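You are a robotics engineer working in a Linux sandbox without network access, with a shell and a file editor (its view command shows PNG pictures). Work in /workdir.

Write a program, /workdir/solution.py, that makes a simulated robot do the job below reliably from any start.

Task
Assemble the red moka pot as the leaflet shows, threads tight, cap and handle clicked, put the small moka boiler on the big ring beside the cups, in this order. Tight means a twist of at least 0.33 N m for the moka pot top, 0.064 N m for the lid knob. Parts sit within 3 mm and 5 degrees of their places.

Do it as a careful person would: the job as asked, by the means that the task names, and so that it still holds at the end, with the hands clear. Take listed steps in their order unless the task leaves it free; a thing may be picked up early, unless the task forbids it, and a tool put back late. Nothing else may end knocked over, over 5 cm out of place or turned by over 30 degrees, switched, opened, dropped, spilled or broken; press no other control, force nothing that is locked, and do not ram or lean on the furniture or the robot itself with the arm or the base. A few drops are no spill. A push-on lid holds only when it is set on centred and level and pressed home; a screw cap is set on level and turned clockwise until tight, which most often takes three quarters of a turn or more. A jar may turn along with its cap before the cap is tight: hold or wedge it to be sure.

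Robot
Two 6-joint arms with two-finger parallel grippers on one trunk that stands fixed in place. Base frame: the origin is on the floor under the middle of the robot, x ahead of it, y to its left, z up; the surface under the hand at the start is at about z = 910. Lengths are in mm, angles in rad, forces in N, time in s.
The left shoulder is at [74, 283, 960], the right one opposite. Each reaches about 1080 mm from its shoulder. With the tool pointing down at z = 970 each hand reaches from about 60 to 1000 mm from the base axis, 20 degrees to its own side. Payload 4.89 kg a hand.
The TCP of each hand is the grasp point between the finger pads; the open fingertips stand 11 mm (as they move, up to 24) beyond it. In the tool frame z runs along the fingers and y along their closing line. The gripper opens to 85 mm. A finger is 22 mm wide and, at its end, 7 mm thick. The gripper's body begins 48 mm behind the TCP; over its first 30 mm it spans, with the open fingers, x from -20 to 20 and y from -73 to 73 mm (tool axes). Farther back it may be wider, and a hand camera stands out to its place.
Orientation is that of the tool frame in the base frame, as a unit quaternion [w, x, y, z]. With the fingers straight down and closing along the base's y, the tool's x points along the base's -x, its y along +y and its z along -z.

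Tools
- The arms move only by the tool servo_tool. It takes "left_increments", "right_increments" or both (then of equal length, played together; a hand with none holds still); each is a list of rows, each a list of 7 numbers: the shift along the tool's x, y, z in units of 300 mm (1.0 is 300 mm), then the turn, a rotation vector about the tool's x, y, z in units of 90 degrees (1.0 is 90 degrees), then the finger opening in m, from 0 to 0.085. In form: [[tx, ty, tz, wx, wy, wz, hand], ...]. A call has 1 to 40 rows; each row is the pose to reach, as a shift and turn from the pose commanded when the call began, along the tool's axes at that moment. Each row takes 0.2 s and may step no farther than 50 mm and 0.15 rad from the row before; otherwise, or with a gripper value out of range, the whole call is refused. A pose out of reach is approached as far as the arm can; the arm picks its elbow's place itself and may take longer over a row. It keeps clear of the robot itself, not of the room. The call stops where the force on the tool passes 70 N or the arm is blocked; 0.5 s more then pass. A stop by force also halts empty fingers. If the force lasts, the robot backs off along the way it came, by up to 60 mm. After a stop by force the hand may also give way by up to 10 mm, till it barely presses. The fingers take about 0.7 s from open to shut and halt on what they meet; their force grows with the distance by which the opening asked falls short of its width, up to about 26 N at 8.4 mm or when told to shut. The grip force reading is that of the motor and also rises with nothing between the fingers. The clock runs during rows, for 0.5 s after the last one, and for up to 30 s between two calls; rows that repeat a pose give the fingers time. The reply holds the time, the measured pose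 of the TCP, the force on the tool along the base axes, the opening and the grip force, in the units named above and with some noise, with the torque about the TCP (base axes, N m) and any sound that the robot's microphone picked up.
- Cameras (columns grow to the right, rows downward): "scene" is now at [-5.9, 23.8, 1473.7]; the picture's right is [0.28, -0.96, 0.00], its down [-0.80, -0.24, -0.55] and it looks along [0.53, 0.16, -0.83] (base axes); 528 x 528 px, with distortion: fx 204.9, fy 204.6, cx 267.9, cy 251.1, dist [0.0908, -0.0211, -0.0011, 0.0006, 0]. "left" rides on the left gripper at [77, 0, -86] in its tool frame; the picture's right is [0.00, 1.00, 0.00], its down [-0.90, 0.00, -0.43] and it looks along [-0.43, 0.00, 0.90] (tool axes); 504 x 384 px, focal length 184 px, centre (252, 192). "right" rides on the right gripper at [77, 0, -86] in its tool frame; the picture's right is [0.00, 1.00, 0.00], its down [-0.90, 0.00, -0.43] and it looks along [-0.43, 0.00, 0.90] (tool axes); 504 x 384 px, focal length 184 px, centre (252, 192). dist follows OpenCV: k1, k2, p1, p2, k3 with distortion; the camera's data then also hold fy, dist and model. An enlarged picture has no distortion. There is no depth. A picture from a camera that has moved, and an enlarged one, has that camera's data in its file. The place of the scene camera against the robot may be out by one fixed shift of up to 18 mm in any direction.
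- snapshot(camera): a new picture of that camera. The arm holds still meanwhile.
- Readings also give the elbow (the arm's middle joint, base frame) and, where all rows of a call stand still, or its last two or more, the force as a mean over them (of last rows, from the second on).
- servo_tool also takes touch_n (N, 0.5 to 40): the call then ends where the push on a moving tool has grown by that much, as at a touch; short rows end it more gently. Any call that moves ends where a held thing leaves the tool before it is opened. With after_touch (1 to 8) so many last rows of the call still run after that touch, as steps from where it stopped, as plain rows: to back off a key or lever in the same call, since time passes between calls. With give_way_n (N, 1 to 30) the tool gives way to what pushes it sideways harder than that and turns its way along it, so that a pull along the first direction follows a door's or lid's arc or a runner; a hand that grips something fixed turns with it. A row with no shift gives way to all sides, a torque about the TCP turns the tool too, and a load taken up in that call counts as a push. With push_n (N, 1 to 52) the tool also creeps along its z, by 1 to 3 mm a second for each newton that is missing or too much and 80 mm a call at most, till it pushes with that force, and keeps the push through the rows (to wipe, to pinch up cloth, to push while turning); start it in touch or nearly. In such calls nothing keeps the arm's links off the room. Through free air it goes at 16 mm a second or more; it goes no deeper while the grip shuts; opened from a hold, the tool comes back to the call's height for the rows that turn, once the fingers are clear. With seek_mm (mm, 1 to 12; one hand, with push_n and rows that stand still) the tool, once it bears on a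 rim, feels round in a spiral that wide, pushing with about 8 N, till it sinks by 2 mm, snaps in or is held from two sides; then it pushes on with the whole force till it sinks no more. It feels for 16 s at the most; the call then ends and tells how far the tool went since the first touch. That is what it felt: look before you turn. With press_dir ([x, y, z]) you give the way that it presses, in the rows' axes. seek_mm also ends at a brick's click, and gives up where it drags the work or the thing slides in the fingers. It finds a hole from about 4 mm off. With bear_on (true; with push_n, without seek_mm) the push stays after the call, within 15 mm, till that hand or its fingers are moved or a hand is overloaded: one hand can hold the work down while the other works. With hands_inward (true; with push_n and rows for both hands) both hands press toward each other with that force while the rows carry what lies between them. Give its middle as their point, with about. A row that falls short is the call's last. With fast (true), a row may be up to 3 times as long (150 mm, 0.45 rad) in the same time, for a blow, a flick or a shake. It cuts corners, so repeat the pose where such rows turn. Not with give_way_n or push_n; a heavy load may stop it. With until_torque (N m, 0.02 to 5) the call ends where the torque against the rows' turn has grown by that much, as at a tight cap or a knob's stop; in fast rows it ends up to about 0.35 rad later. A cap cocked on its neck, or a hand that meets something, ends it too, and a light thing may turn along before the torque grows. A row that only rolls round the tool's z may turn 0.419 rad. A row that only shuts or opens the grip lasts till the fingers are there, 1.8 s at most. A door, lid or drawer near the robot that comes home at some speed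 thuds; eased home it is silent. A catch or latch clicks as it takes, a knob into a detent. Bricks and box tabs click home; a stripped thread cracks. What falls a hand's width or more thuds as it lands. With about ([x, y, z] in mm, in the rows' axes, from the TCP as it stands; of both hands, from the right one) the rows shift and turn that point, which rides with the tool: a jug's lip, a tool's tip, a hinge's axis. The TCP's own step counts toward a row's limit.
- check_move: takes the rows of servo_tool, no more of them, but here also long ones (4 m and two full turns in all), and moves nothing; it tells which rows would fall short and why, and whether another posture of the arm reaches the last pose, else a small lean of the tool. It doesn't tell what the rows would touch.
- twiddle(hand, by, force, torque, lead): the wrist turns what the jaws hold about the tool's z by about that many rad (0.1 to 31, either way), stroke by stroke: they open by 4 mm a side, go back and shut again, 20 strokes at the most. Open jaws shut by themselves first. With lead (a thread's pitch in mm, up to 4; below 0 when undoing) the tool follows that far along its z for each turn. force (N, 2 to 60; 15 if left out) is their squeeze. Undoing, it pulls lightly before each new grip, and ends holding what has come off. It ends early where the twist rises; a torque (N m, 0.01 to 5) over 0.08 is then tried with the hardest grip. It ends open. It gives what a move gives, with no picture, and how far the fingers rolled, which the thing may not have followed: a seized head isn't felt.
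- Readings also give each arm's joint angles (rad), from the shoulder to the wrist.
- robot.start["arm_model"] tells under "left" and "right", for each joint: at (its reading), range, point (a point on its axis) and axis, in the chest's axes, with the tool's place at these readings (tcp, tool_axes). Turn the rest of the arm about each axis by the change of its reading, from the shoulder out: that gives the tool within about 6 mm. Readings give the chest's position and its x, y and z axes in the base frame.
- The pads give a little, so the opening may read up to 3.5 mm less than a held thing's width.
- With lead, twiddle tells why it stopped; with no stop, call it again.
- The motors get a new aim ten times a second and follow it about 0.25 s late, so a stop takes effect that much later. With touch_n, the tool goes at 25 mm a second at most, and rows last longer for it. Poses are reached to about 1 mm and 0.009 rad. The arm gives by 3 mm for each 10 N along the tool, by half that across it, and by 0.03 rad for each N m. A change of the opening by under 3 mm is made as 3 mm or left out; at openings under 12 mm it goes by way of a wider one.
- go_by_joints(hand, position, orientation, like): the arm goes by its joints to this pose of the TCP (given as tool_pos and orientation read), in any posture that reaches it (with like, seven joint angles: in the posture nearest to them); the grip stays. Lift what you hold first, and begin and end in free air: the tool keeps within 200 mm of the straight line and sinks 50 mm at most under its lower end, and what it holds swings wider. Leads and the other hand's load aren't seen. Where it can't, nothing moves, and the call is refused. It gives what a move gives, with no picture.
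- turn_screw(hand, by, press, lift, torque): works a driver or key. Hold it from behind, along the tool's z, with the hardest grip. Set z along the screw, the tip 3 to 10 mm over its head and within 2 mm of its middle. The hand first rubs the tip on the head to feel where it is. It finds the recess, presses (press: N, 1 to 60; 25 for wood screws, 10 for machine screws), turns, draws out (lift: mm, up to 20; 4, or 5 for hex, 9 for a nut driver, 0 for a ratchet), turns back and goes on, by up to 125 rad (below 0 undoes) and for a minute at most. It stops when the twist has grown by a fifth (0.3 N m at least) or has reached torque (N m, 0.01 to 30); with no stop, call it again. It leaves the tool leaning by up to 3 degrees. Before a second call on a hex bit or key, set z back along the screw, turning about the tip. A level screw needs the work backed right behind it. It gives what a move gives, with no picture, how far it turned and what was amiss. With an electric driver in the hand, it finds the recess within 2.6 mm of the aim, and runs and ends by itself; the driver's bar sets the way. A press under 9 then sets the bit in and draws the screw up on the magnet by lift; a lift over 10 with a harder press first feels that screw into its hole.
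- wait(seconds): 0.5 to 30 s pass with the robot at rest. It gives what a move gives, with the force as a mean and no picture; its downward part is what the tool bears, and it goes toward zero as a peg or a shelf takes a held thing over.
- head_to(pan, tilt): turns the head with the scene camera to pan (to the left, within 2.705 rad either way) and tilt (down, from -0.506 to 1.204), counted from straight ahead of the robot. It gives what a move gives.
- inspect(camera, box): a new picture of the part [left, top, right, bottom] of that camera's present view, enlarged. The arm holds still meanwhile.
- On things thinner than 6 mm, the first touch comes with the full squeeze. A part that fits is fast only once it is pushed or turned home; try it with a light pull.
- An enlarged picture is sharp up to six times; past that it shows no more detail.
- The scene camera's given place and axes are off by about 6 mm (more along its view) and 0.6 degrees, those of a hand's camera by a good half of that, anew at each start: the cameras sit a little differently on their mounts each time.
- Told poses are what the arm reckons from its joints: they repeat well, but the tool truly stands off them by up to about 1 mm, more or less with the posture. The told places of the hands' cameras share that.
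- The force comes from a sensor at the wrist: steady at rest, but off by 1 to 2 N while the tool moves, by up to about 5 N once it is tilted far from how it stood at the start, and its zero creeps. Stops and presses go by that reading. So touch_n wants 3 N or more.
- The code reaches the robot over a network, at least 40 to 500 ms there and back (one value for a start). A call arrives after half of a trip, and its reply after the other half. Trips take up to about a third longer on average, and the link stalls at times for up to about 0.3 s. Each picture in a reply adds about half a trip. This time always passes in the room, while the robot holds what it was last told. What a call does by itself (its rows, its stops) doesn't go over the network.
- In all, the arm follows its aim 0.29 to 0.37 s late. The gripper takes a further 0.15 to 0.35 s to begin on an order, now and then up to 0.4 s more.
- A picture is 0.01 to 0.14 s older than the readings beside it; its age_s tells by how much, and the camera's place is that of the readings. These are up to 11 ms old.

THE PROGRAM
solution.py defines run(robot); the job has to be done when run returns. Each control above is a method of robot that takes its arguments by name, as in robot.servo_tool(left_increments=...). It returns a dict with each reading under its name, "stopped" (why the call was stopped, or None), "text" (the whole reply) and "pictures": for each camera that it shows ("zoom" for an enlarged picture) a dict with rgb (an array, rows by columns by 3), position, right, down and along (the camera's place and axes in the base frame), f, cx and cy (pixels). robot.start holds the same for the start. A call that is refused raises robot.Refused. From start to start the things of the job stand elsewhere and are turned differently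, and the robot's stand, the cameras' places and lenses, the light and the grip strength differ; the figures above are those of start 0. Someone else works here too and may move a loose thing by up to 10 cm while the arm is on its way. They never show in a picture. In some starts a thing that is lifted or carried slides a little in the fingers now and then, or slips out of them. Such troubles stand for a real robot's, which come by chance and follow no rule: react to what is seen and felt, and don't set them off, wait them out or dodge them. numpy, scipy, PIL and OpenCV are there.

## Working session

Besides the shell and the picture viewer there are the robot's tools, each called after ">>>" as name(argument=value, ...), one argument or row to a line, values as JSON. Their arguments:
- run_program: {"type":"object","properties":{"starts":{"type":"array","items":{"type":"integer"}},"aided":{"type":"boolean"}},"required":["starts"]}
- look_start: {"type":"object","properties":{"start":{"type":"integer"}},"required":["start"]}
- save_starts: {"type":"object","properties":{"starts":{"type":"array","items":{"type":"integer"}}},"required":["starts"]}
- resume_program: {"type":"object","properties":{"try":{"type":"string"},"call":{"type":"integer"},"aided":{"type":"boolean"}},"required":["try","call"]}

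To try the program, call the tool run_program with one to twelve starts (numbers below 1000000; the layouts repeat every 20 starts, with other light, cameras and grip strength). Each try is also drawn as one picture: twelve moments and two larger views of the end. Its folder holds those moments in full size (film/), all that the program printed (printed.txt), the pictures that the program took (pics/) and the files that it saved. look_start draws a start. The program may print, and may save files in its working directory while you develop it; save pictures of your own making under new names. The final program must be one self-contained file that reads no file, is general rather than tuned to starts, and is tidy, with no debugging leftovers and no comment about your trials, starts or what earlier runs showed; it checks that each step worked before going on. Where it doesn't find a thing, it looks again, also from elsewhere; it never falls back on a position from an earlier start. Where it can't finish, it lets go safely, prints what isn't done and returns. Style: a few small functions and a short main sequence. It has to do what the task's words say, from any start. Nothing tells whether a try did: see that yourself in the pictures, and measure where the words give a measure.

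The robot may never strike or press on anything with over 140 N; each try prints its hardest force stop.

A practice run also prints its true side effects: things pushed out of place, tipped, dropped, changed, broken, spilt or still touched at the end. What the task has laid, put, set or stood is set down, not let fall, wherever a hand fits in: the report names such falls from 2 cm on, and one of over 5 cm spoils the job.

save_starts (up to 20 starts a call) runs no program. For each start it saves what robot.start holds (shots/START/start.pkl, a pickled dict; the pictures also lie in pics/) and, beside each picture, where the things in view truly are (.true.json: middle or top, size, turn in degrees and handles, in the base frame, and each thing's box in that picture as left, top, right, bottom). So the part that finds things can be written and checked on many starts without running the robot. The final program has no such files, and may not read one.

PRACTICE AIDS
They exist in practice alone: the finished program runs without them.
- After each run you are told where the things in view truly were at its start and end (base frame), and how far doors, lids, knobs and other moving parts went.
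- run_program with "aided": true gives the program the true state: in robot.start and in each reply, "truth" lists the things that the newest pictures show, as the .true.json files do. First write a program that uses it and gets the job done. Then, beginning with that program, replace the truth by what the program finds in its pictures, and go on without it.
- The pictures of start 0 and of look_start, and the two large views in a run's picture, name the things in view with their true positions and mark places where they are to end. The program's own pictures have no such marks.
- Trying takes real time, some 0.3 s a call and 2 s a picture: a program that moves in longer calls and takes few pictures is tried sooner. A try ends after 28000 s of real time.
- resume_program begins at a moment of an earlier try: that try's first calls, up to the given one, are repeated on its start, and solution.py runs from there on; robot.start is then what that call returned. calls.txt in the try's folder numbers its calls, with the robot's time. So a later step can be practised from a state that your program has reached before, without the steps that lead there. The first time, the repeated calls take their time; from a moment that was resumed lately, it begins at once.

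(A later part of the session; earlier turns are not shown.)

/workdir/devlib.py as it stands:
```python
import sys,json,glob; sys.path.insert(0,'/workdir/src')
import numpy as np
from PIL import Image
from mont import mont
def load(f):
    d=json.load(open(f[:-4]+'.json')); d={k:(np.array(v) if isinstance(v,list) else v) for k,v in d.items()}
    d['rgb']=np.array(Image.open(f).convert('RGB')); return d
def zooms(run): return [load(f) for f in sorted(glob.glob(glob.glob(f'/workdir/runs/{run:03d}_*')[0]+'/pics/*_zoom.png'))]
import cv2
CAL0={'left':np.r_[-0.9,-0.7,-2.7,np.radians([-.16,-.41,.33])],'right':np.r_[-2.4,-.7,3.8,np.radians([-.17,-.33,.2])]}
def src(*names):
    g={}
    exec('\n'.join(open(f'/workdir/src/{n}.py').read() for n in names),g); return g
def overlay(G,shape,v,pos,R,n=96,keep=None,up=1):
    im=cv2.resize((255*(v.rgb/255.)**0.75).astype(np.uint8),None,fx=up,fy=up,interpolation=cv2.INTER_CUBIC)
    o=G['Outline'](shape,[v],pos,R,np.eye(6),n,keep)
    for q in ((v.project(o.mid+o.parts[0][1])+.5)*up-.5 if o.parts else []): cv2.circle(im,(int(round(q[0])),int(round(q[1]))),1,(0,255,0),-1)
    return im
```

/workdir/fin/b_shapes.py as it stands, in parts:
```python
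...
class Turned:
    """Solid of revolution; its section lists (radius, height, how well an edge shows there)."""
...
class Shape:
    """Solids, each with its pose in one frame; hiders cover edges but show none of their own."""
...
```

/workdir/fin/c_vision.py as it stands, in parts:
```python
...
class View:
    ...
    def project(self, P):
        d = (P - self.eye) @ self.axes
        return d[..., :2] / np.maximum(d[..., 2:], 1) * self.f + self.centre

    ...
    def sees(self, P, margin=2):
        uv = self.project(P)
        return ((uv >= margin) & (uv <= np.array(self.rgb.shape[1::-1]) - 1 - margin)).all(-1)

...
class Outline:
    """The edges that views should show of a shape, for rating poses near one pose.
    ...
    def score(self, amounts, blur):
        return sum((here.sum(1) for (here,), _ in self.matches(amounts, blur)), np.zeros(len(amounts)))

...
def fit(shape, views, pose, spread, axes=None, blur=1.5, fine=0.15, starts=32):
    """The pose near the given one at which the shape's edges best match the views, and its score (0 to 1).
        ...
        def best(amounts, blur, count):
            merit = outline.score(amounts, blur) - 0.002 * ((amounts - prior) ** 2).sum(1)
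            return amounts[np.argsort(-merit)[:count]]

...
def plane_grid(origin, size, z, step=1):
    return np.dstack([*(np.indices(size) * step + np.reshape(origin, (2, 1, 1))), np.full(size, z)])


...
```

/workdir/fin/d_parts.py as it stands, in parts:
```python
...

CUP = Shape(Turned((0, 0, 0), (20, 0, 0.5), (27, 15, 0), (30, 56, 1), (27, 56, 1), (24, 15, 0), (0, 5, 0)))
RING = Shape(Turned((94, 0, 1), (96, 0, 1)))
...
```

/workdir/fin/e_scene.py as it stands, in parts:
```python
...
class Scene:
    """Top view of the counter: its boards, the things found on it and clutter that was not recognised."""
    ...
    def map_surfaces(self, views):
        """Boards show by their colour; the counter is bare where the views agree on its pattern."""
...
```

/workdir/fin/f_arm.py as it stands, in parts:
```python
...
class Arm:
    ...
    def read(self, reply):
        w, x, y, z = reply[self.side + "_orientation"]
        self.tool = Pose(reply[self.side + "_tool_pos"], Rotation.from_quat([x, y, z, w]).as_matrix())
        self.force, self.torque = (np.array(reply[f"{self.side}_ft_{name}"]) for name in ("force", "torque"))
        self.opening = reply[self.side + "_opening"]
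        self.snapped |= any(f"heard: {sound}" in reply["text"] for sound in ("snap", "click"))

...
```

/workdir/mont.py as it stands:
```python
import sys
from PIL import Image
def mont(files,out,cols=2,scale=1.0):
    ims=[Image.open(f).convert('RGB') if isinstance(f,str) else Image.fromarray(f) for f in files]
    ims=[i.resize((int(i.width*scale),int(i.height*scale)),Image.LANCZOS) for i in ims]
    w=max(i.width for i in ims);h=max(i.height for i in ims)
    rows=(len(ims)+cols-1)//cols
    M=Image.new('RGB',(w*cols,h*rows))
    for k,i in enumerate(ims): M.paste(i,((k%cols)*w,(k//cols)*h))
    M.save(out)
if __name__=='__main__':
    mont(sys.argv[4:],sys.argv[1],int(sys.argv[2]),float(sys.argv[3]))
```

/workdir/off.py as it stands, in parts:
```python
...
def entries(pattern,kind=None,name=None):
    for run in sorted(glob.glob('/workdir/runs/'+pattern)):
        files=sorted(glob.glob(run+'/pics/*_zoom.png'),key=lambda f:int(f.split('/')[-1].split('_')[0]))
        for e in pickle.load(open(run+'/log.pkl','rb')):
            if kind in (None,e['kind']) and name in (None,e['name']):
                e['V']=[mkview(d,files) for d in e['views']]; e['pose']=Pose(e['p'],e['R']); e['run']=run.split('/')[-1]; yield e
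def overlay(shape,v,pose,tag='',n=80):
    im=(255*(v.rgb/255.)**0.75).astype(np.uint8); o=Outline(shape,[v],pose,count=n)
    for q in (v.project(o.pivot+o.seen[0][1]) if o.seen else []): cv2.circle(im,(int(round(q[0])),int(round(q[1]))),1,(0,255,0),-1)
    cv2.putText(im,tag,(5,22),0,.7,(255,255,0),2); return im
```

```bash
cd /workdir; export OMP_NUM_THREADS=1 OPENBLAS_NUM_THREADS=1; cat > t_cup.py <<'EOF'
from off import *
E=list(entries('031*','close','espresso cup'))
acc=np.zeros((80,140))
for e in E:
    q,sc=fit(CUP,e['V'],e['pose'],(9,9,0,0,0,0),starts=64); print(e['run'],e['pose'].p,q.p-e['pose'].p,round(sc,2))
    for i,r in enumerate(np.arange(15,35,.25)):
        for j,z in enumerate(np.arange(0,70,.5)):
            if z<48 or z>60 or r<22: continue
            S=Shape(Turned((r,z,1),(r-.01,z+.01,0)))
            acc[i,j]+=Outline(S,e['V'],q).score(np.zeros((1,3)),.15)[0]/len(E)
for k in np.argsort(-acc.ravel())[:25]: i,j=np.unravel_index(k,acc.shape); print(15+i*.25,j*.5,acc[i,j].round(2),end=' | ')
EOF
python3 t_cup.py
```

```text
031_start10 [745.  30. 910.] [ 8.12 -6.03  0.  ] 0.3
031_start12 [800.  20. 910.] [ 3.76 -9.57  0.  ] 0.24
031_start13 [795. 130. 910.] [ 9.36 -6.31  0.  ] 0.32
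031_start16 [595. -20. 910.] [ 8.11 -5.48  0.  ] 0.36
031_start3 [645.  30. 910.] [ 8.57 -6.82  0.  ] 0.29
031_start5 [595.  30. 910.] [ 9.12 -6.32  0.  ] 0.36
031_start8 [695. -20. 910.] [ 8.93 -4.72  0.  ] 0.3
30.0 56.0 0.35 | 29.0 58.5 0.33 | 29.25 58.0 0.33 | 30.0 56.5 0.32 | 28.0 59.5 0.32 | 28.75 58.5 0.32 | 28.25 59.5 0.32 | 28.0 60.0 0.32 | 29.25 57.5 0.31 | 30.25 56.0 0.31 | 29.75 56.5 0.31 | 29.0 58.0 0.31 | 28.75 59.0 0.31 | 28.5 59.0 0.31 | 27.75 59.0 0.3 | 27.75 60.0 0.3 | 27.5 59.0 0.3 | 29.5 57.0 0.3 | 30.0 55.5 0.3 | 27.75 59.5 0.3 | 29.5 57.5 0.3 | 28.25 60.0 0.29 | 29.25 58.5 0.29 | 29.75 57.0 0.28 | 27.0 56.0 0.28 | 
```

```bash
cd /workdir; export OMP_NUM_THREADS=1 OPENBLAS_NUM_THREADS=1; cat > t_cup.py <<'EOF'
from off import *
E=list(entries('031*','close','espresso cup'))
ims=[]
for e in E:
    e['q'],sc=fit(CUP,e['V'],e['pose'],(9,9,0,0,0,0),starts=64)
    out=[]
    for r in (25,26,27,28,29,30):
        S=Shape(Turned((r,55,1),(r-.01,55.01,0)))
        q,sc=fit(S,e['V'],e['q'],(2,2,2,0,0,0),starts=16); out.append(f"{r}:{(q.p-e['q'].p).round(1)} {sc:.2f}")
    print(e['run'],*out)
    for v in e['V']: ims.append(overlay(CUP,v,e['q'],e['run']))
Image.fromarray(np.vstack([np.hstack([i for i in ims[k:k+2]]) for k in (0,2)])).save('pics/cup2.png')
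EOF
python3 t_cup.py
```

```text
031_start10 25:[ 0.7 -1.2  0.3] 0.23 26:[1.9 2.1 2.9] 0.41 27:[ 0.9  0.2 -0.4] 0.42 28:[1.7 0.4 2.6] 0.46 29:[1.9 0.6 1.4] 0.63 30:[2.5 0.2 0.3] 0.45
031_start12 25:[-3.8  4.2  8.8] 0.36 26:[-0.2 -0.5  1.8] 0.40 27:[ 1.4 -1.4  0.1] 0.39 28:[ 1.5 -0.6  2.9] 0.36 29:[ 1.5 -1.   1.4] 0.34 30:[-1.4  1.2  4.3] 0.39
031_start13 25:[-0.5  2.1  5.8] 0.28 26:[0.  2.3 4.3] 0.45 27:[ 1.2 -0.4 -0.1] 0.46 28:[0.3 1.3 2.7] 0.46 29:[0.9 0.4 2.6] 0.63 30:[-0.1  0.9  2.1] 0.44
031_start16 25:[-0.4  2.2  6.1] 0.29 26:[0.1 1.8 3.9] 0.43 27:[ 1.3 -1.1 -1.2] 0.42 28:[ 0.6 -0.1  3.5] 0.51 29:[1.3 0.  2.2] 0.61 30:[ 0.  -0.1  0.9] 0.45
031_start3 25:[-0.9  3.8  5.5] 0.28 26:[-0.2  3.3  3.3] 0.42 27:[1.  1.6 0.6] 0.36 28:[0.2 1.5 2.9] 0.48 29:[0.9 1.6 1.7] 0.62 30:[-0.5  1.3  0.5] 0.41
031_start5 25:[-0.7  2.2  6.3] 0.29 26:[-0.   1.8  3.9] 0.41 27:[ 1.  -0.9 -0.6] 0.40 28:[ 0.9 -0.2  3.8] 0.49 29:[1.2 0.4 3. ] 0.54 30:[0.  0.2 1.3] 0.43
031_start8 25:[1.2 0.8 4.9] 0.24 26:[1.1 1.1 3.6] 0.39 27:[ 0.1 -0.8  0.2] 0.42 28:[0.4 0.5 2.2] 0.43 29:[ 1.  -0.4  2. ] 0.57 30:[ 1.7 -0.7  0.8] 0.40
```

View /workdir/pics/cup2.png

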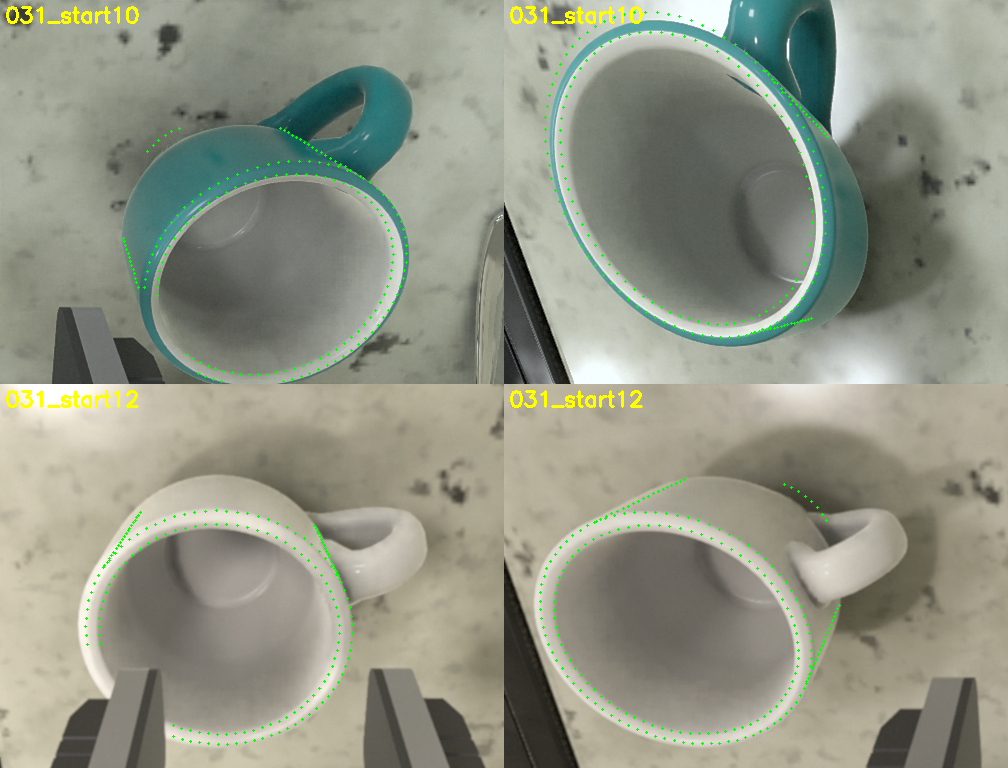

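```bash
cd /workdir; cat ds.py; cat det2.py; ls runs | tr '\n' ' '; python3 - <<'EOF'
import pickle
c=pickle.load(open('/workdir/cal.pkl','rb')); print(type(c), list(c.items())[:1] if isinstance(c,dict) else c[:1])
e=pickle.load(open('/workdir/runs/031_start3/log.pkl','rb'))[0]
for k,v in e['T'].items(): print(v)
EOF
```

```text
import glob,json,pickle,os
from devlib import *
def folder(s): return glob.glob(f'/workdir/runs/0[23][09]_start{s}')[-1] if s else '/workdir/runs/029_start0'
def pics(s): return [load(f) for f in sorted(glob.glob(folder(s)+'/pics/*_zoom.png'))]
def truth(s): return json.load(open(folder(s)+'/truth.json'))
NAMES=dict(boiler='small moka boiler',funnel='moka pot funnel',sieve='sieve insert',pad='coffee pad',gasket='rubber gasket',filter='filter disc',top='moka pot top',cap='splash cap',handle='moka pot handle',lid='moka pot lid',knob='lid knob')
def views(G,s):
    cal=pickle.load(open('/workdir/cal.pkl','rb'))[s]
    return [G['View'](p,cal[i>=8][0]) for i,p in enumerate(pics(s))]
from det1 import *
for s in map(int,sys.argv[1:]):
    V=getviews(s); T=truth(s)
    for n in ('boiler','funnel','sieve','pad','filter','lid','knob'):
        S=SHAPES[n]; poses=[(np.eye(3),[911,918,926] if n in('gasket','filter') else [911,917])]
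        C=search(n,V,(260,-450),(800,640),poses,count=12); F=[]
        for sc,p,R in C:
            W=best_views(V,p+R[:,2]*S.height*.7)
            q,Rq,f=fit(S,W,p,R,[3,3,3,.15,.15,0],blur=2,fine=.5,n=32,starts=8,passes=2)
            c=q+Rq@[0,0,S.height/2]
            d,who=min((np.linalg.norm(c[:2]-t['centre'][:2]),k) for k,t in T.items() if 'centre' in t)
            a=np.arange(12)*np.pi/6; r=22.5 if n=='gasket' else S.radius*.55
            P=q+np.c_[r*np.cos(a),r*np.sin(a),0*a+S.height*(.5 if n=='lid' else .9)]@Rq.T
            col=np.concatenate([v.sample(G['colours'](v,v.white),P[None])[0] for v in W])
            F.append((f,who if d<25 else '-',d,q[2],np.degrees(np.arccos(Rq[2,2])),np.median(col,0),col[:,0].std(),len(W),np.linalg.norm(c-T[NAMES[n]]['centre'])<8))
        g=max([f[0] for f in F if f[-1]],default=0)
        for f in F:
            if f[0]>=g*.85 and f[0]>.25: print(s,n,'OK ' if f[-1] else 'BAD',f'{f[0]:.2f} {f[1].replace(" ","_")} {f[2]:.0f} z{f[3]:.0f} t{f[4]:.0f} col {f[5][0]:.2f} {f[5][1]:.2f} {f[5][2]:.2f} sd {f[6]:.2f} n{f[7]}',flush=True)
        if g==0: print(s,n,'MISS',T[NAMES[n]]['centre'],T[NAMES[n]]['tilt'])
002_start1 003_start0 004_start13 005_start13 006_start0 007_start0 008_start0 009_start0 010_start0 011_start0 012_start0 013_start0 014_start0 015_start0 016_start0 017_start0 018_start0 019_start0 020_start0 021_start0 022_start0 023_start0 024_start0 025_start0 026_start0 027_start0 028_start0 029_start0 029_start1 029_start2 029_start3 029_start4 029_start5 029_start6 029_start7 029_start8 029_start9 030_start10 030_start11 030_start12 030_start13 030_start14 030_start15 030_start16 030_start17 030_start18 030_start19 031_start10 031_start12 031_start13 031_start14 031_start16 031_start3 031_start5 031_start8 <class 'dict'>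 [(0, ((array([-1.27786888, -0.66080218, -2.09282792, -0.00240805, -0.00546348,
        0.00226796]), np.float64(908.8962622828147)), (array([-2.28115408e+00, -1.37750984e+00,  4.53538514e+00, -3.89476775e-03,
       -4.75911058e-03, -7.00011893e-04]), np.float64(909.955139557403))))]
{'name': 'small moka boiler', 'centre': [486.0, 10.0, 939.0], 'size': [70.0, 75.0, 58.0], 'yaw': 173.0, 'tilt': 0, 'foot_top_z': [910.0, 968.0]}
{'name': 'moka pot funnel', 'centre': [425.0, 434.0, 944.0], 'size': [54.0, 54.0, 52.0], 'yaw': 101.0, 'tilt': 0, 'foot_top_z': [918.0, 970.0]}
{'name': 'sieve insert', 'centre': [375.0, 166.0, 923.0], 'size': [43.0, 43.0, 17.0], 'yaw': 140.0, 'tilt': 14, 'foot_top_z': [908.0, 938.0]}
{'name': 'coffee pad', 'centre': [567.0, 326.0, 916.0], 'size': [37.0, 37.0, 13.0], 'yaw': 0.0, 'tilt': 0, 'foot_top_z': [910.0, 923.0]}
{'name': 'rubber gasket', 'centre': [380.0, 361.0, 929.0], 'size': [54.0, 54.0, 6.0], 'yaw': -89.0, 'tilt': 0, 'foot_top_z': [926.0, 932.0]}
{'name': 'filter disc', 'centre': [382.0, 261.0, 928.0], 'size': [53.0, 53.0, 5.0], 'yaw': -89.0, 'tilt': 0, 'foot_top_z': [926.0, 931.0]}
{'name': 'moka pot lid', 'centre': [579.0, -249.0, 924.0], 'size': [68.0, 68.0, 24.0], 'yaw': -90.0, 'tilt': 4, 'foot_top_z': [910.0, 938.0]}
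{'name': 'moka pot top', 'centre': [392.0, -249.0, 958.0], 'size': [85.0, 67.0, 81.0], 'yaw': -101.0, 'tilt': 0, 'foot_top_z': [918.0, 999.0]}
{'name': 'splash cap', 'centre': [345.0, -20.0, 918.0], 'size': [20.0, 20.0, 16.0], 'yaw': -31.0, 'tilt': 0, 'foot_top_z': [910.0, 926.0]}
{'name': 'moka pot handle', 'centre': [387.0, -161.0, 926.0], 'size': [34.0, 16.0, 59.0], 'yaw': -90.0, 'tilt': 90, 'foot_top_z': [918.0, 934.0]}
{'name': 'lid knob', 'centre': [417.0, -109.0, 928.0], 'size': [24.0, 24.0, 21.0], 'yaw': -163.0, 'tilt': 0, 'foot_top_z': [918.0, 939.0]}
{'name': 'big ring beside the cups', 'top': [745.0, -245.0, 912.0], 'size': [190.0, 190.0], 'yaw': -90.0}
{'name': 'short beech board', 'centre': [440.0, -175.0, 914.0], 'size': [220.0, 190.0, 8.0], 'yaw': -90.0, 'tilt': 0, 'foot_top_z': [910.0, 918.0]}
{'name': 'moka pot leaflet', 'centre': [455.0, -537.0, 1043.0], 'size': [420.0, 193.0, 265.0], 'yaw': -99.0, 'tilt': 0, 'foot_top_z': [910.0, 1175.0]}
{'name': 'long beech board', 'centre': [426.0, 313.0, 924.0], 'size': [260.0, 190.0, 28.0], 'yaw': -89.0, 'tilt': 0, 'foot_top_z': [910.0, 938.0]}
{'name': 'espresso cup', 'centre': [750.0, 20.0, 938.0], 'size': [84.0, 60.0, 56.0], 'yaw': 110.0, 'tilt': 0, 'foot_top_z': [910.0, 966.0], 'handles': [[737.0, 56.0, 947.0]]}
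{'name': 'saucer', 'centre': [680.0, 210.0, 918.0], 'size': [120.0, 118.0, 16.0], 'yaw': -90.0, 'tilt': 0, 'foot_top_z': [910.0, 926.0]}
{'name': 'teaspoon', 'centre': [730.0, 125.0, 917.0], 'size': [140.0, 29.0, 14.0], 'yaw': 5.0, 'tilt': 0, 'foot_top_z': [910.0, 924.0], 'handles': [[711.0, 123.0, 917.0]]}
{'name': 'sugar bowl lid', 'centre': [885.0, 95.0, 986.0], 'size': [78.0, 78.0, 36.0], 'yaw': -90.0, 'tilt': 0, 'foot_top_z': [968.0, 1004.0], 'handles': [[885.0, 95.0, 1000.0]]}
{'name': 'swing-top jar lid', 'centre': [972.0, -246.0, 1019.0], 'handles': [[957.0, -203.0, 1006.0]], 'moves': 'turns', 'axis': [-0.95, -0.33, 0.0], 'pivot': [991.0, -299.0, 1040.0], 'now': 192.0, 'shut_open': [0.0, 192.0]}
{'name': 'espresso maker lid', 'centre': [910.0, -528.0, 1080.0], 'handles': [[910.0, -537.0, 1087.0]], 'moves': 'turns', 'axis': [1.0, -0.07, 0.0], 'pivot': [908.0, -564.0, 1082.0], 'now': -0.0, 'shut_open': [0.0, 108.0]}
{'name': 'espresso maker top', 'centre': [910.0, -529.0, 1024.0], 'size': [130.0, 100.0, 120.0], 'yaw': -94.0, 'tilt': 0, 'foot_top_z': [964.0, 1084.0], 'handles': [[906.0, -588.0, 1024.0]]}
{'name': 'swing-top coffee jar', 'centre': [1009.0, -353.0, 977.0], 'size': [119.0, 114.0, 130.0], 'yaw': -71.0, 'tilt': 0, 'foot_top_z': [912.0, 1042.0]}
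{'name': 'rear left ring knob', 'centre': [1117.0, -213.0, 1128.0], 'handles': [[1108.0, -213.0, 1129.0]], 'moves': 'turns', 'axis': [0.99, 0.0, -0.16], 'pivot': [1127.0, -213.0, 1126.0], 'now': 0.0, 'shut_open': [0.0, 285.0]}
{'name': 'front left ring knob', 'centre': [1117.0, -138.0, 1128.0], 'handles': [[1108.0, -138.0, 1129.0]], 'moves': 'turns', 'axis': [0.99, 0.0, -0.16], 'pivot': [1127.0, -138.0, 1126.0], 'now': 0.0, 'shut_open': [0.0, 285.0]}
{'name': 'kitchen scale tare button', 'centre': [664.0, 485.0, 929.0], 'handles': [[664.0, 485.0, 931.0]], 'moves': 'slides', 'axis': [0.0, 0.0, -1.0], 'now': -0.0, 'shut_open': [0.0, 2.0]}
{'name': 'kitchen scale', 'centre': [750.0, 540.0, 919.0], 'size': [170.0, 220.0, 18.0], 'yaw': -90.0, 'tilt': 0, 'foot_top_z': [910.0, 928.0]}
```

```bash
cd /workdir; export OMP_NUM_THREADS=1 OPENBLAS_NUM_THREADS=1
python3 - <<'EOF'
s=open('fin/d_parts.py').read()
a='''CUP = Shape(Turned((0, 0, 0), (20, 0, 0.5), (27, 15, 0), (30, 56, 1), (27, 56, 1), (24, 15, 0), (0, 5, 0)))'''
b='''CUP = Shape(Turned((0, 0, 0), (17, 0, 0), (27, 12, 0), (30, 28, 0), (30.5, 55, 0.5), (29, 56.5, 1), (26.8, 55.3, 1),
                   (26, 28, 0), (20, 10, 0), (0, 6, 0)))'''
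assert a in s
open('fin/d_parts.py','w').write(s.replace(a,b))
EOF
cat > t_map.py <<'EOF'
from off import *
import time
ims=[]
for e in list(entries('031_start[35]','survey')):
    V=e['V']; sc=Scene(); t=time.time(); sc.map_surfaces(V); print(time.time()-t)
    g=plane_grid(sc.ORIGIN,(600,1120),912,1.5); best=np.full(g.shape[:2],1e9); im=np.zeros(g.shape,np.uint8)
    for v in V:
        d=np.linalg.norm((g-v.eye)[...,:2],axis=-1); m=v.sees(g,5)&(d<best); best[m]=d[m]
        im[m]=cv2.remap(v.rgb,v.project(g).astype(np.float32),None,cv2.INTER_LINEAR)[m]
    m=np.dstack([sc.clutter*255,(sc.floor>912)*200,sc.clutter*0]).astype(np.uint8)
    ims.append(np.hstack([im[::-1,::-1],np.vstack([m[::-1,::-1],m*0])]))
Image.fromarray(np.vstack(ims)).save('pics/map.png')
EOF
python3 t_map.py
```

```text
5.370397567749023
5.848273754119873
```

View /workdir/pics/map.png

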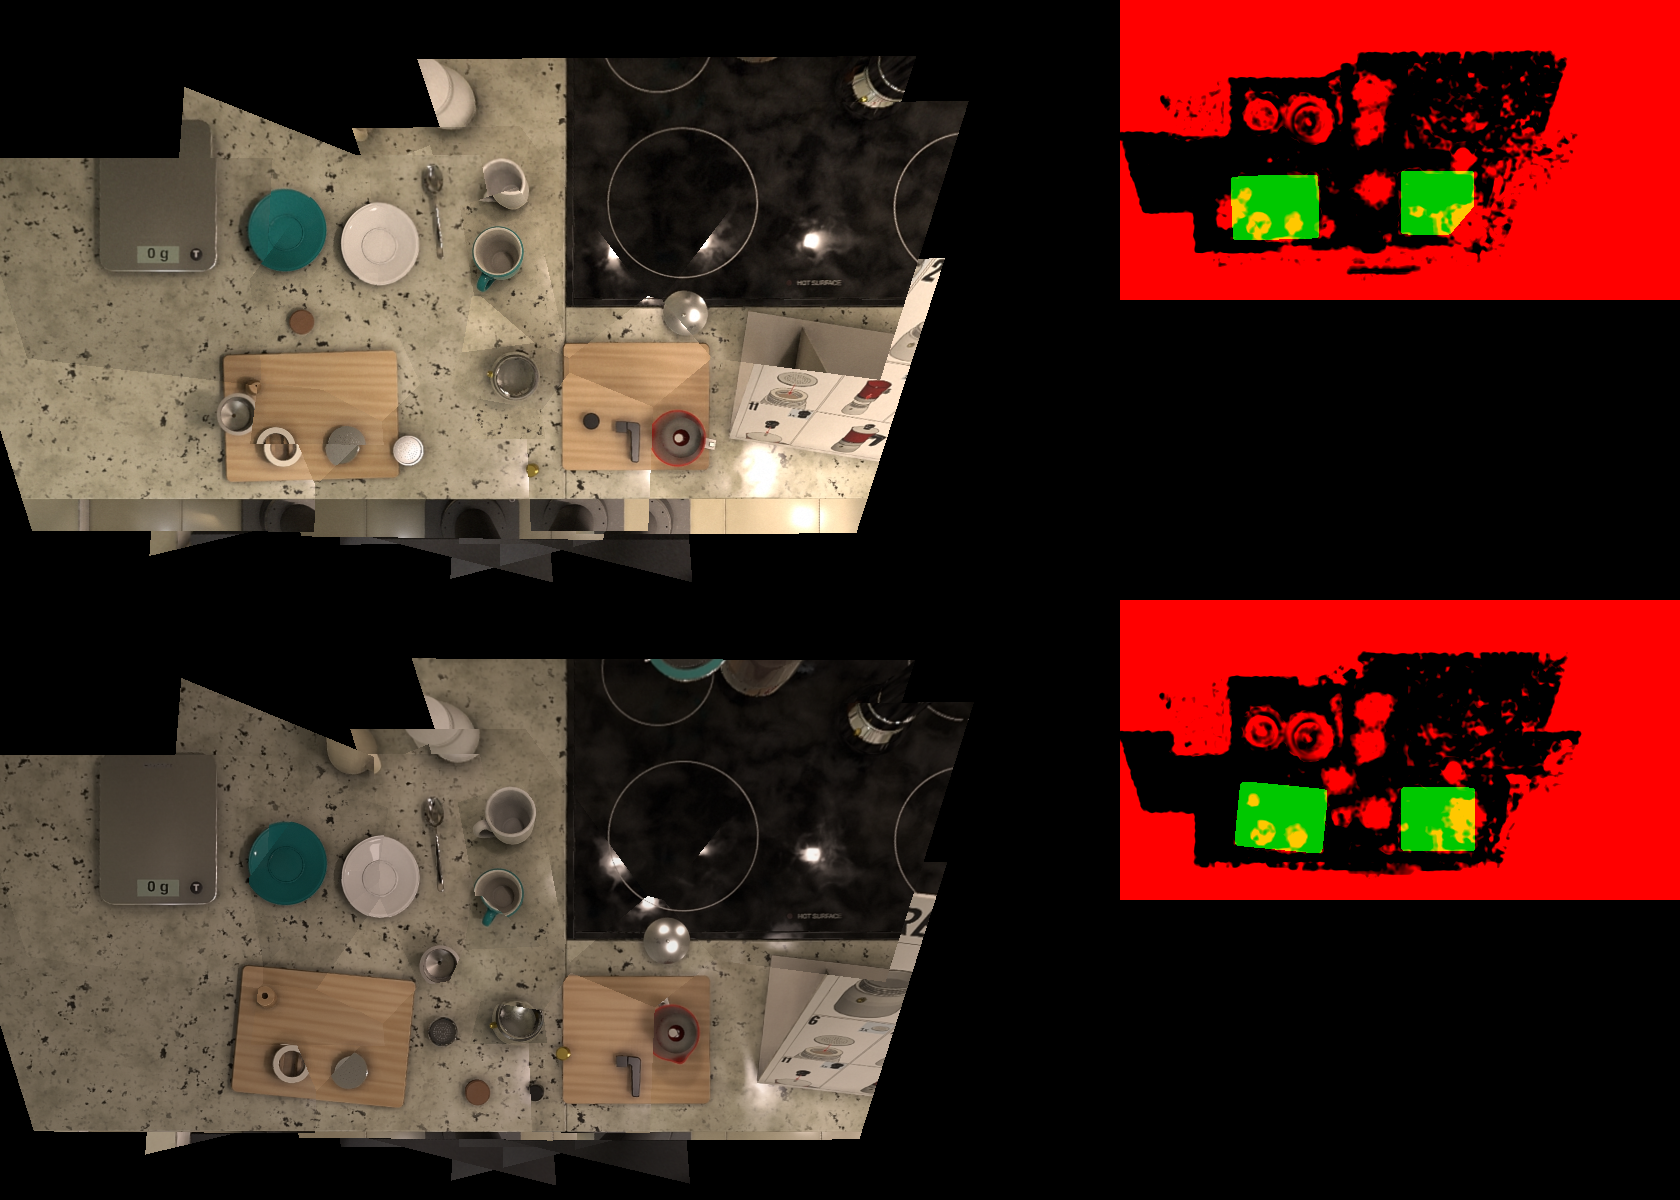

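```bash
cd /workdir; ls -lt src | head -30; wc -l src/*
```

```text
total 96
-rw-r--r-- 1 agent agent  2297 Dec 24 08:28 detect.py
-rw-r--r-- 1 agent agent  1042 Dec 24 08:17 t16.py
-rw-r--r-- 1 agent agent   692 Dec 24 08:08 t15.py
-rw-r--r-- 1 agent agent   863 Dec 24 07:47 t14.py
-rw-r--r-- 1 agent agent   494 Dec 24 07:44 t13.py
-rw-r--r-- 1 agent agent  1318 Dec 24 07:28 t12.py
-rw-r--r-- 1 agent agent  1212 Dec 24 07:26 t11.py
-rw-r--r-- 1 agent agent 10730 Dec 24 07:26 vision.py
-rw-r--r-- 1 agent agent  2349 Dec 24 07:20 t10.py
-rw-r--r-- 1 agent agent  1226 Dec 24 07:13 t9.py
-rw-r--r-- 1 agent agent   704 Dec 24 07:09 t8.py
-rw-r--r-- 1 agent agent  2759 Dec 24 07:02 exp.py
-rw-r--r-- 1 agent agent  2361 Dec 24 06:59 t7.py
-rw-r--r-- 1 agent agent  7170 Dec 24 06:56 base.py
-rw-r--r-- 1 agent agent  2563 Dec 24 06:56 calib.py
-rw-r--r-- 1 agent agent  1031 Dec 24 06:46 t6.py
-rw-r--r-- 1 agent agent  1632 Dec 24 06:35 t5.py
-rw-r--r-- 1 agent agent  1757 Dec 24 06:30 t4.py
-rw-r--r-- 1 agent agent  1430 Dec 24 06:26 t3.py
-rw-r--r-- 1 agent agent  1005 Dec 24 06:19 t2.py
-rw-r--r-- 1 agent agent  1130 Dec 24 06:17 t1.py
  137 src/base.py
   41 src/calib.py
   52 src/detect.py
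   47 src/exp.py
   31 src/t1.py
   35 src/t10.py
   18 src/t11.py
   17 src/t12.py
    9 src/t13.py
   12 src/t14.py
   13 src/t15.py
   15 src/t16.py
   17 src/t2.py
   26 src/t3.py
   24 src/t4.py
   28 src/t5.py
   17 src/t6.py
   37 src/t7.py
   12 src/t8.py
   21 src/t9.py
  175 src/vision.py
  784 total
```

```bash
cd /workdir; cat src/exp.py src/t4.py src/t5.py src/t6.py src/t8.py src/t9.py src/t10.py src/t13.py src/t14.py src/t15.py; grep -n "def " src/base.py
```

```text
CAL0={'left':np.r_[-0.9,-0.7,-2.7,np.radians([-.16,-.41,.33])],'right':np.r_[-2.4,-.7,3.8,np.radians([-.17,-.33,.2])]}
NAMES=dict(boiler='small moka boiler',funnel='moka pot funnel',sieve='sieve insert',pad='coffee pad',gasket='rubber gasket',filter='filter disc',top='moka pot top',cap='splash cap',handle='moka pot handle',lid='moka pot lid',knob='lid knob')
NP=[0]
def look(a,P,size):
    return View(a.zoom(P,size),CAL0[a.h],(a.p,a.R,a.opening))
def show(tag,shape,views,pos,R,sc,keep=None):
    print('  fit',tag,pos.round(1),np.degrees(R[:2,2]).round(1),round(sc,2))
    for v in views:
        im=(255*(v.rgb/255.)**0.75).astype(np.uint8)
        o=Outline(shape,[v],pos,R,np.eye(6),64,keep)
        for q in (v.project(o.mid+o.parts[0][1]) if o.parts else []): cv2.circle(im,(int(round(q[0])),int(round(q[1]))),1,(0,255,0),-1)
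        cv2.putText(im,tag,(5,20),0,.6,(255,255,0),2)
        NP[0]+=1; Image.fromarray(im).save(f'ov_{NP[0]:03d}.jpg')
def two_views(a,top,R,size,g=None,h=75):
    V=[]
    for dx in (-70,0):
        a.go(top+R@[dx,0,-h],R,g=g,hold=1); V.append(look(a,top,size))
    return V
def locate(a,n,pos,R=None,yaw=0,tilt=.1,g=None,keep=None):
    S=SHAPES[n]; V=two_views(a,pos+Z*S.height,down(yaw),2*S.radius+30,g)
    pos,R,sc=fit(S,V,pos,np.eye(3),[3,3,3,tilt,tilt,0],keep=keep); show(n,S,V,pos,R,sc,keep)
    return pos,R
def in_hand(a,n,rel,keep=None):
    S=SHAPES[n]; pos=a.p+a.R@rel[0]; R=a.R@rel[1]
    v=look(a,pos+R[:,2]*S.height*.7,2*S.radius+16)
    pos,R,sc=fit(S,[v],pos,R,[1.5,.5,1.5,.02,.06,0],axes=a.R,blur=1.2,keep=keep); show(n+' in hand',S,[v],pos,R,sc,keep)
    new=a.R.T@(pos-a.p),a.R.T@R
    print('  rel',rel[0].round(1),'->',new[0].round(1),np.degrees(new[1][:2,2]).round(1)); return new
def pick(a,n,pos,depth,squeeze=10,yaw=0,w=None):
    S=SHAPES[n]; w=w or 2*S.radius; g=min(85,w+12)
    a.go([pos[0],pos[1],1090],down(yaw),g=g)
    pos,R=locate(a,n,pos,yaw=yaw,tilt=.15)
    ax=R[:,2] if R[2,2]<np.cos(.04) else Z
    Rt=tilt_to(-ax,yaw); p=pos+R[:,2]*(S.height-depth)+ax*tip(w-(squeeze if n=='gasket' else 0))
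    a.settle(p+ax*(depth+4),Rt,.4); a.go(p,Rt,step=5,touch_n=4); a.say('at '+n); a.grip(w-squeeze); a.say('grip')
    rel=a.R.T@(pos-a.p),a.R.T@R; rel[0][1]=0
    a.go(a.p+Z*20,step=10); a.go([a.p[0],a.p[1],1090],down(yaw))
    return rel
def aligned(a,rel,pos,yaw=0):
    R=down(yaw); ax=R@rel[1][:,2]; c=np.cross(ax,Z); R=turn(c/max(1e-9,np.linalg.norm(c))*np.arccos(np.clip(ax[2],-1,1)))@R
    return pos-R@rel[0],R
def foot(T,n):
    t=T[NAMES[n]]; return np.array([*t['centre'][:2],t['foot_top_z'][0]])
def tr(robot,cam,*ns):
    T=things(robot.snapshot(camera=cam))
    for n in ns:
        t=T.get(NAMES[n]); print('  TRUE',n,t and (t['centre'],t['yaw'],t['tilt'],t['foot_top_z']))
def run(robot):
    L=Arm(robot,'left'); Rr=Arm(robot,'right'); T=things(robot.start)
    box=[110,0,394,216]
    for a,c,park in ((L,np.array([500,400,0]),[450,450,1300]),(Rr,np.array([480,0,0]),[450,-350,1300])):
        for z,yaws in ((1230,(0,1.5,-1.5)),(1080,(-2.2,0,2.2))):
            for yaw in yaws:
                a.go(c+Z*z,down(yaw),hold=1); robot.inspect(camera=a.h,box=box)
        for zz in ([0.4,0,-1],[-0.4,0,-1]):
            a.go(c+Z*1150-np.array([zz[0]*200,0,0]),tilt_to(zz),hold=1); robot.inspect(camera=a.h,box=box)
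        a.go(park,down())
    robot.head_to(pan=0,tilt=0.2)
    sc=robot.snapshot(camera='scene')['pictures']['scene']
    for a,n,w,depth in ((L,'moka pot funnel',54,8),(L,'rubber gasket',54,8),(L,'filter disc',53,8),(L,'sieve insert',43,7),(L,'moka pot top',66,15),(L,'small moka boiler',55,10),(Rr,'splash cap',20,7),(Rr,'moka pot lid',68,23.5),(Rr,'lid knob',24,8)):
        c=np.array(T[n]['centre']); top=T[n]['foot_top_z'][1]; yaw=0
        if n=='moka pot top': c[:2]+=7*np.array([np.cos(np.radians(19)),np.sin(np.radians(19))]); yaw=np.radians(19)
        if n=='small moka boiler': c[:2]+=[1,2]
        g=min(85,w+14); p=np.array([c[0],c[1],top-depth+tip(w)])
        a.go([*p[:2],1100],down(yaw),g=g); a.go(p+Z*12); a.go(p,step=10); a.grip(w-(4 if 'gasket' in n else 10)); a.say(n)
        a.go([*p[:2],1100]); 
        for zz in ([-0.2,0,-1],[-1.1,0,-1]):
            a.go([330,0,1410],tilt_to(zz),hold=1)
            zoom_at(robot,'scene',sc,a.p+a.R[:,2]*(tip(w)-depth+T[n]['size'][2]/2),max(T[n]['size'])*1.4)
        a.go([*p[:2],1100],down(yaw)); a.say('  back'); a.go(p+Z*8); a.go(p-Z*2,step=3,touch_n=3); a.grip(g); a.go([*p[:2],1100])
        if n=='small moka boiler': a.go([450,450,1300],down())
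def run(robot):
    L=Arm(robot,'left'); Rr=Arm(robot,'right'); T=things(robot.start)
    Rr.go([450,-350,1300])
    for a,n,w,depth in ((L,'rubber gasket',54,8),(L,'coffee pad',37,9),(L,'moka pot funnel',54,8),(L,'filter disc',53,8),(L,'sieve insert',43,7),(L,'moka pot top',66,15),(Rr,'splash cap',20,7),(Rr,'moka pot lid',68,23.5),(Rr,'lid knob',24,8)):
        o=Rr if a is L else L; s=1 if a is L else -1
        c=np.array(T[n]['centre']); top=T[n]['foot_top_z'][1]; yaw=0
        if n=='moka pot top': c[:2]+=7*np.array([np.cos(np.radians(19)),np.sin(np.radians(19))]); yaw=np.radians(19)
        if n=='coffee pad': top-=5
        g=min(85,w+14); p=np.array([c[0],c[1],top-depth+tip(w)])
        a.go([*p[:2],1100],down(yaw),g=g); a.go(p+Z*12,down(yaw)); a.go(p,step=10)
        if 'gasket' in n:
            for x in (50,47,44):
                a.grip(x); a.say(n)
            a.zoom(c,70)
        elif 'pad' in n:
            for x in (38,35):
                a.grip(x); a.say(n)
        else: a.grip(w-10)
        a.go([*p[:2],1100]); 
        H=np.array([520,0,1200.])
        for zz,d,up in (([0,-s,-1],[0,-s,1],[1,0,0]),([0,-s,-0.4],[0,-s,0.2],[-1,0,0])):
            a.go(H,tilt_to(zz,s*np.pi/2))
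            q=a.p+a.R[:,2]*(tip(w)-depth+T[n]['size'][2]/2)
            o.go(*look_R(q+unit(d)*(230 if 'top' in n else 190),q,[-1,0,0]),g=85,hold=1)
            o.zoom(q,max(T[n]['size'])*1.3)
        o.go([450,-s*330,1300],down())
        a.go([*p[:2],1100],down(yaw)); a.say('  back'); a.go(p+Z*8); a.go(p-Z*1,step=3,touch_n=3); a.grip(g); a.go([*p[:2],1100])
        if n=='moka pot top': a.go([450,450,1300],down())
def run(robot):
    L=Arm(robot,'left'); Rr=Arm(robot,'right'); T=things(robot.start)
    Rr.go([450,-350,1300])
    L.go([510,83,1100],down()); pot,_=locate(L,'boiler',foot(T,'boiler'),tilt=0)
    for n,depth,sq,seat,low in (('funnel',3,10,7.5,20),('sieve',4,10,42,42),('pad',5,2,44,53),('gasket',4,10,57.5,57.5),('filter',3,10,60.5,60.5)):
        S=SHAPES[n]
        rel=pick(L,n,foot(T,n),depth,sq)
        L.go([pot[0],pot[1],1090],down())
        if n!='gasket': rel=in_hand(L,n,rel)
        p,R=aligned(L,rel,pot+Z*(68 if n!='funnel' else 33))
        L.go(p+Z*40,R); L.settle(p,R)
        p,R=aligned(L,rel,pot+Z*(seat-4))
        L.go(p,R,step=2,touch_n=3); L.say('down '+n); print('  foot at',(L.p+L.R@rel[0]-pot).round(1),'tips',round(L.p[2]-tip(L.opening)-pot[2],1))
        L.grip(2*S.radius+6); L.go(L.p+Z*50)
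        keep=lambda P:P[:,2]>S.height-1
        q,R=locate(L,n,pot+Z*seat,keep=keep,g=85); print('  SEAT',n,(q-pot).round(1), things(robot.snapshot(camera='left'))[NAMES[n]])
    L.go([450,450,1300],down())
def run(robot):
    L=Arm(robot,'left'); L.g=50; print(L.J)
    p=L.p.copy()
    L.grip(80); L.go(p+Z*50); 
    for i in range(2): L.go(R=L.R@turn(-Z*np.pi/2))
    L.settle(p+Z*40,L.R); L.go(p,step=8,touch_n=4); L.grip(72); L.go(p-Z*40,step=3,touch_n=5); L.say('deep'); L.grip(50); L.say('regrip')
    L.play([(L.p,L.R,50)]*8,push_n=40); L.say('push')
    robot.snapshot(camera='left'); zoom_at(robot,'scene',robot.snapshot(camera='scene')['pictures']['scene'],L.p,200)
    for k in range(6):
        L.play([(L.p,L.R@turn(Z*0.03*i),50) for i in range(1,8)],push_n=40,until_torque=0.45); L.say('turn'); print(L.J[6])
        tr(robot,'scene','top','boiler')
        if L.r['stopped'] or L.J[6]<-3: break
def run(robot):
    L=Arm(robot,'left'); L.g=50
    L.play([(L.p,L.R,50)]*6,push_n=42); L.say('push')
    for k in range(3):
        L.play([(L.p,L.R@turn(Z*0.02*i),50) for i in range(1,6)],push_n=42); L.say('turn')
        tr(robot,'scene','top','boiler')
    L.play([(L.p-L.R[:,2]*1,L.R,50)]); L.say('ease')
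    L.grip(85); L.say('open'); L.go(L.p+Z*80); L.say('up')
    tr(robot,'left','top','boiler')
    n='cap'; pot=np.array([512,80,957.])
    rel=pick(L,n,np.array([378,-41,918.]),7,10)
    L.go([pot[0],pot[1],1130],down()); rel=in_hand(L,n,rel)
    pos,R=locate(L,'top',pot,tilt=0)
    p,R=aligned(L,rel,pos+Z*70); L.go(p+Z*30,R); L.settle(p,R)
    L.go(p-Z*20,R,step=2,touch_n=4); L.say('down'); print('  foot at',(L.p+L.R@rel[0]-pos).round(1))
    L.play([(L.p,L.R,10)]*5,push_n=10); L.say('push'); print('  foot at',(L.p+L.R@rel[0]-pos).round(1))
    L.grip(26); L.go(L.p+Z*20); tr(robot,'left','top','cap'); L.grip(0)
    L.go(L.p-Z*20,step=3,touch_n=4); L.say('touch'); print('  tips',L.p[2]-tip(0)-pos[2])
    for f in (12,18,24,30):
        L.play([(L.p,L.R,0)]*5,push_n=f); L.say('push'); print('  tips',L.p[2]-tip(0)-pos[2])
    L.go(L.p+Z*70); L.grip(85); tr(robot,'left','top','cap'); look(L,pos+Z*70,100)
def run(robot):
    L=Arm(robot,'left'); G=Arm(robot,'right'); S=SHAPES['handle']
    G.g=0; rel=np.array([-30,21.3,18.2]),np.array([[0,-1,0],[0,0,1],[-1,0,0.]]).T
    pos,R=G.p+G.R@rel[0],G.R@rel[1]; v=look(G,pos+R@[10,0,-15],80)
    pos2,R2,sc=fit(S,[v],pos,R,[1.5,.5,1.5,.01,.06,.01],axes=G.R); show('giver',S,[v],pos2,R2,sc); print(rel[0],G.R.T@(pos2-G.p),np.degrees(rotvec(R.T@R2)))
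    Rg=tilt_to([0,1,-1],np.pi/2); H=np.array([450,-40,1080.])
    G.go(H-Rg@rel[0],Rg); G.say('offer'); print(G.J)
    if G.r['stopped']: return
    pos,R=G.p+G.R@rel[0],G.R@rel[1]
    Rr=np.c_[R[:,0],-R[:,1],-R[:,2]]; p=pos+R@[6.5,0,3+tip(16)]
    print(Rr)
    L.go(p+R[:,2]*110,Rr,g=30); L.say('near'); print(L.J)
    V=[]
    for d in ([-50,0,-70],[0,0,-35]):
        L.go(p+Rr@d,Rr,hold=1); L.say(); V.append(look(L,pos+R@[10,0,-5],80))
    pos2,R2,sc=fit(S,V,pos,R,[2,2,2,.05,.05,.05]); show('offered',S,V,pos2,R2,sc); print(pos,pos2,np.degrees(rotvec(R.T@R2)))
    Rr=np.c_[R[:,0],-R[:,1],-R[:,2]]; p=pos+R@[6.5,0,3+tip(16)]
    L.settle(p+R[:,2]*20,Rr); L.go(p,Rr,step=5,touch_n=4); L.say('at'); L.grip(0); L.say('take'); G.read(L.r); G.say()
    rel=L.R.T@(pos-L.p),L.R.T@R
    G.grip(26); G.go(G.p-G.R[:,2]*80,step=20); G.go([400,-250,1280],down()); G.say()
    top=np.array([514,79,956.]); yaw=np.radians(-167)
    L.read(G.r); L.go([470,70,1150],down(yaw+np.pi)); L.say(); print(L.J)
    pos,R=L.p+L.R@rel[0],L.R@rel[1]; v=look(L,pos+R@[10,0,0],70)
    pos2,R2,sc=fit(S,[v],pos,R,[1.5,.5,1.5,.01,.06,.01],axes=L.R); show('in hand',S,[v],pos2,R2,sc); print(rel[0],L.R.T@(pos2-L.p),np.degrees(rotvec(R.T@R2)))
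    rel=L.R.T@(pos2-L.p),L.R.T@R2
    tr(robot,'left','handle','top'); St=SHAPES['top']
    V=[]
    for d in ([-30,0,-60],[30,0,-50],[-10,50,-50]):
        L.go(top+Z*81+L.R@d+turn(Z*yaw)@[40,0,0]+Z*35,hold=1); V.append(look(L,top+Z*65+turn(Z*yaw)@[10,0,0],100))
    tp,tR,sc=fit(St,V,top,turn(Z*yaw),[2,2,2,0,0,.05]); show('top',St,V,tp,tR,sc); print(np.degrees(rotvec(tR)))
    R=tR@rel[1].T; p=tp+tR@[40.5,0,72.5]-R@rel[0]
    L.go(p+Z*60,R); L.settle(p+Z*4,R); L.say('above'); look(L,tp+tR@[45,0,75],70)
    L.go(p-Z*16,R,step=2,touch_n=4); L.say('down'); print('socket at',tR.T@(L.p+L.R@rel[0]-tp)); look(L,tp+tR@[45,0,75],70)
    tr(robot,'left','handle','top')
    pickle.dump((rel,(L.R.T@(pos2-L.p),L.R.T@R2)),open('rel.pkl','wb'))
def run(robot):
    L=Arm(robot,'left'); L.g=10
    L.go(L.p+Z*3); L.say(); L.grip(34); L.go(L.p+Z*6)
    for i in range(2): L.go(R=L.R@turn(-Z*2.7))
    L.grip(10); L.say()
    for k in range(20):
        L.play([(L.p,L.R@turn(Z*0.07*i),10) for i in (1,2,3,4,4,4)],push_n=10); 
        T=things(robot.snapshot(camera='left')); print(L.F[2],L.T[2],L.p[2],[(T[NAMES[n]]['yaw']) for n in ('knob','lid','top') if NAMES[n] in T],'heard' in L.r['text'])
        if L.T[2]>0.15 or L.J[6]<-2.7: break
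def run(robot):
    L=Arm(robot,'left'); G=Arm(robot,'right'); L.g=10
    L.go(L.p+Z*4); L.grip(40); L.go(L.p+Z*80); L.go([450,400,1300],down())
    G.read(L.r); rim=np.array([515.5,79,1037.5]); yaw=np.radians(8)
    G.go(rim+Z*120,down(yaw),g=85)
    for th,d,depth in ((0,0,28),(0,0,36),(0,0,44),(22,12,32),(32,12,30)):
        th=np.radians(th); e=np.array([np.cos(yaw),np.sin(yaw),0]); z=e*np.sin(th)-Z*np.cos(th); R=tilt_to(z,yaw)
        c=rim-e*(d+11/np.cos(th))*(d>0); p=c+z*(depth/np.cos(th)-tip(66))
        G.go(p-z*60,R); G.go(p,R,step=5,touch_n=4); G.say('at'); G.grip(50); G.say('grip'); F0=G.F[2]; p=G.p.copy()
        G.go(p+Z*6,R,step=3,hold=3); G.say('lift'); tr(robot,'right','top','lid')
        G.go(p-Z*1,R,step=2,touch_n=8); G.grip(85); G.go(p-z*60,R)
        t=things(robot.snapshot(camera='right'))[NAMES['lid']]; rim[:2]=t['centre'][:2]
def run(robot):
    G=Arm(robot,'right'); pot=np.array([515.5,79,975.]); seen={}
    def note(r,tag):
        T=things(r); got=[n for n in ('funnel','sieve','pad','gasket','filter','cap') if NAMES[n] in T]
        for n in got: t=T[NAMES[n]]; seen[n]=(t['centre'],t['yaw'],t['tilt'],t['foot_top_z'])
        print(tag,got)
    G.go(pot+Z*170,down(),g=85)
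    for d in ([77,0,170],[40,0,170],[0,0,150],[77,-80,130],[77,-160,110],[-60,-100,110],[77,-200,60]):
        G.go(pot+d,down()); note(robot.snapshot(camera='right'),d)
    G.go([450,-200,1300],down())
    note(robot.snapshot(camera='scene'),'scene')
    note(robot.inspect(camera='scene',box=[270,180,330,240]),'zoom')
    print(seen)
6:def down(yaw=0.0):
8:def unit(v):
10:def quat(R):
12:def mat(q):
14:def look_R(cam_pos,target,up_hint):
23:    def __init__(s,robot):
27:    def pose(s,h): return np.array(s.last[h+'_tool_pos'],float),mat(s.last[h+'_orientation'])
28:    def sync(s,h): s.cmd[h]=s.pose(h)
29:    def rows(s,h,poses):
32:    def move(s,h,p=None,R=None,g=None,step=45,astep=0.14,hold=0,**kw):
48:    def joints(s,h,p,R,**kw):
50:    def brief(s,h,tag=''):
54:def extra(l): return ' | '.join(x for x in l['text'].split('\n') if not x.startswith(KNOWN))
55:def project(pic,P):
62:def things(r):
66:def zoom_at(robot,cam,pic,P,size):
73:def cam_model(p,R):
76:def ik(h,p,R):
91:def tip(g): return math.sqrt(57.1**2-((g-13)/2)**2)-33.4
92:def turn(v): return Rot.from_rotvec(v).as_matrix()
93:def rotvec(R): return Rot.from_matrix(R).as_rotvec()
94:def tilt_to(z,yaw=0):
99:    def __init__(s,robot,h):
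101:    def read(s,r):
105:    def play(s,poses,**kw):
108:    def go(s,p=None,R=None,g=None,step=45,astep=0.14,hold=0,**kw):
127:    def settle(s,p,R,tol=0.25,n=4):
131:    def grip(s,g,**kw):
133:    def say(s,tag=''):
136:    def cam(s): return cam_model(s.p,s.R)
137:    def zoom(s,P,size): return zoom_at(s.robot,s.h,s.cam(),P,size)
```

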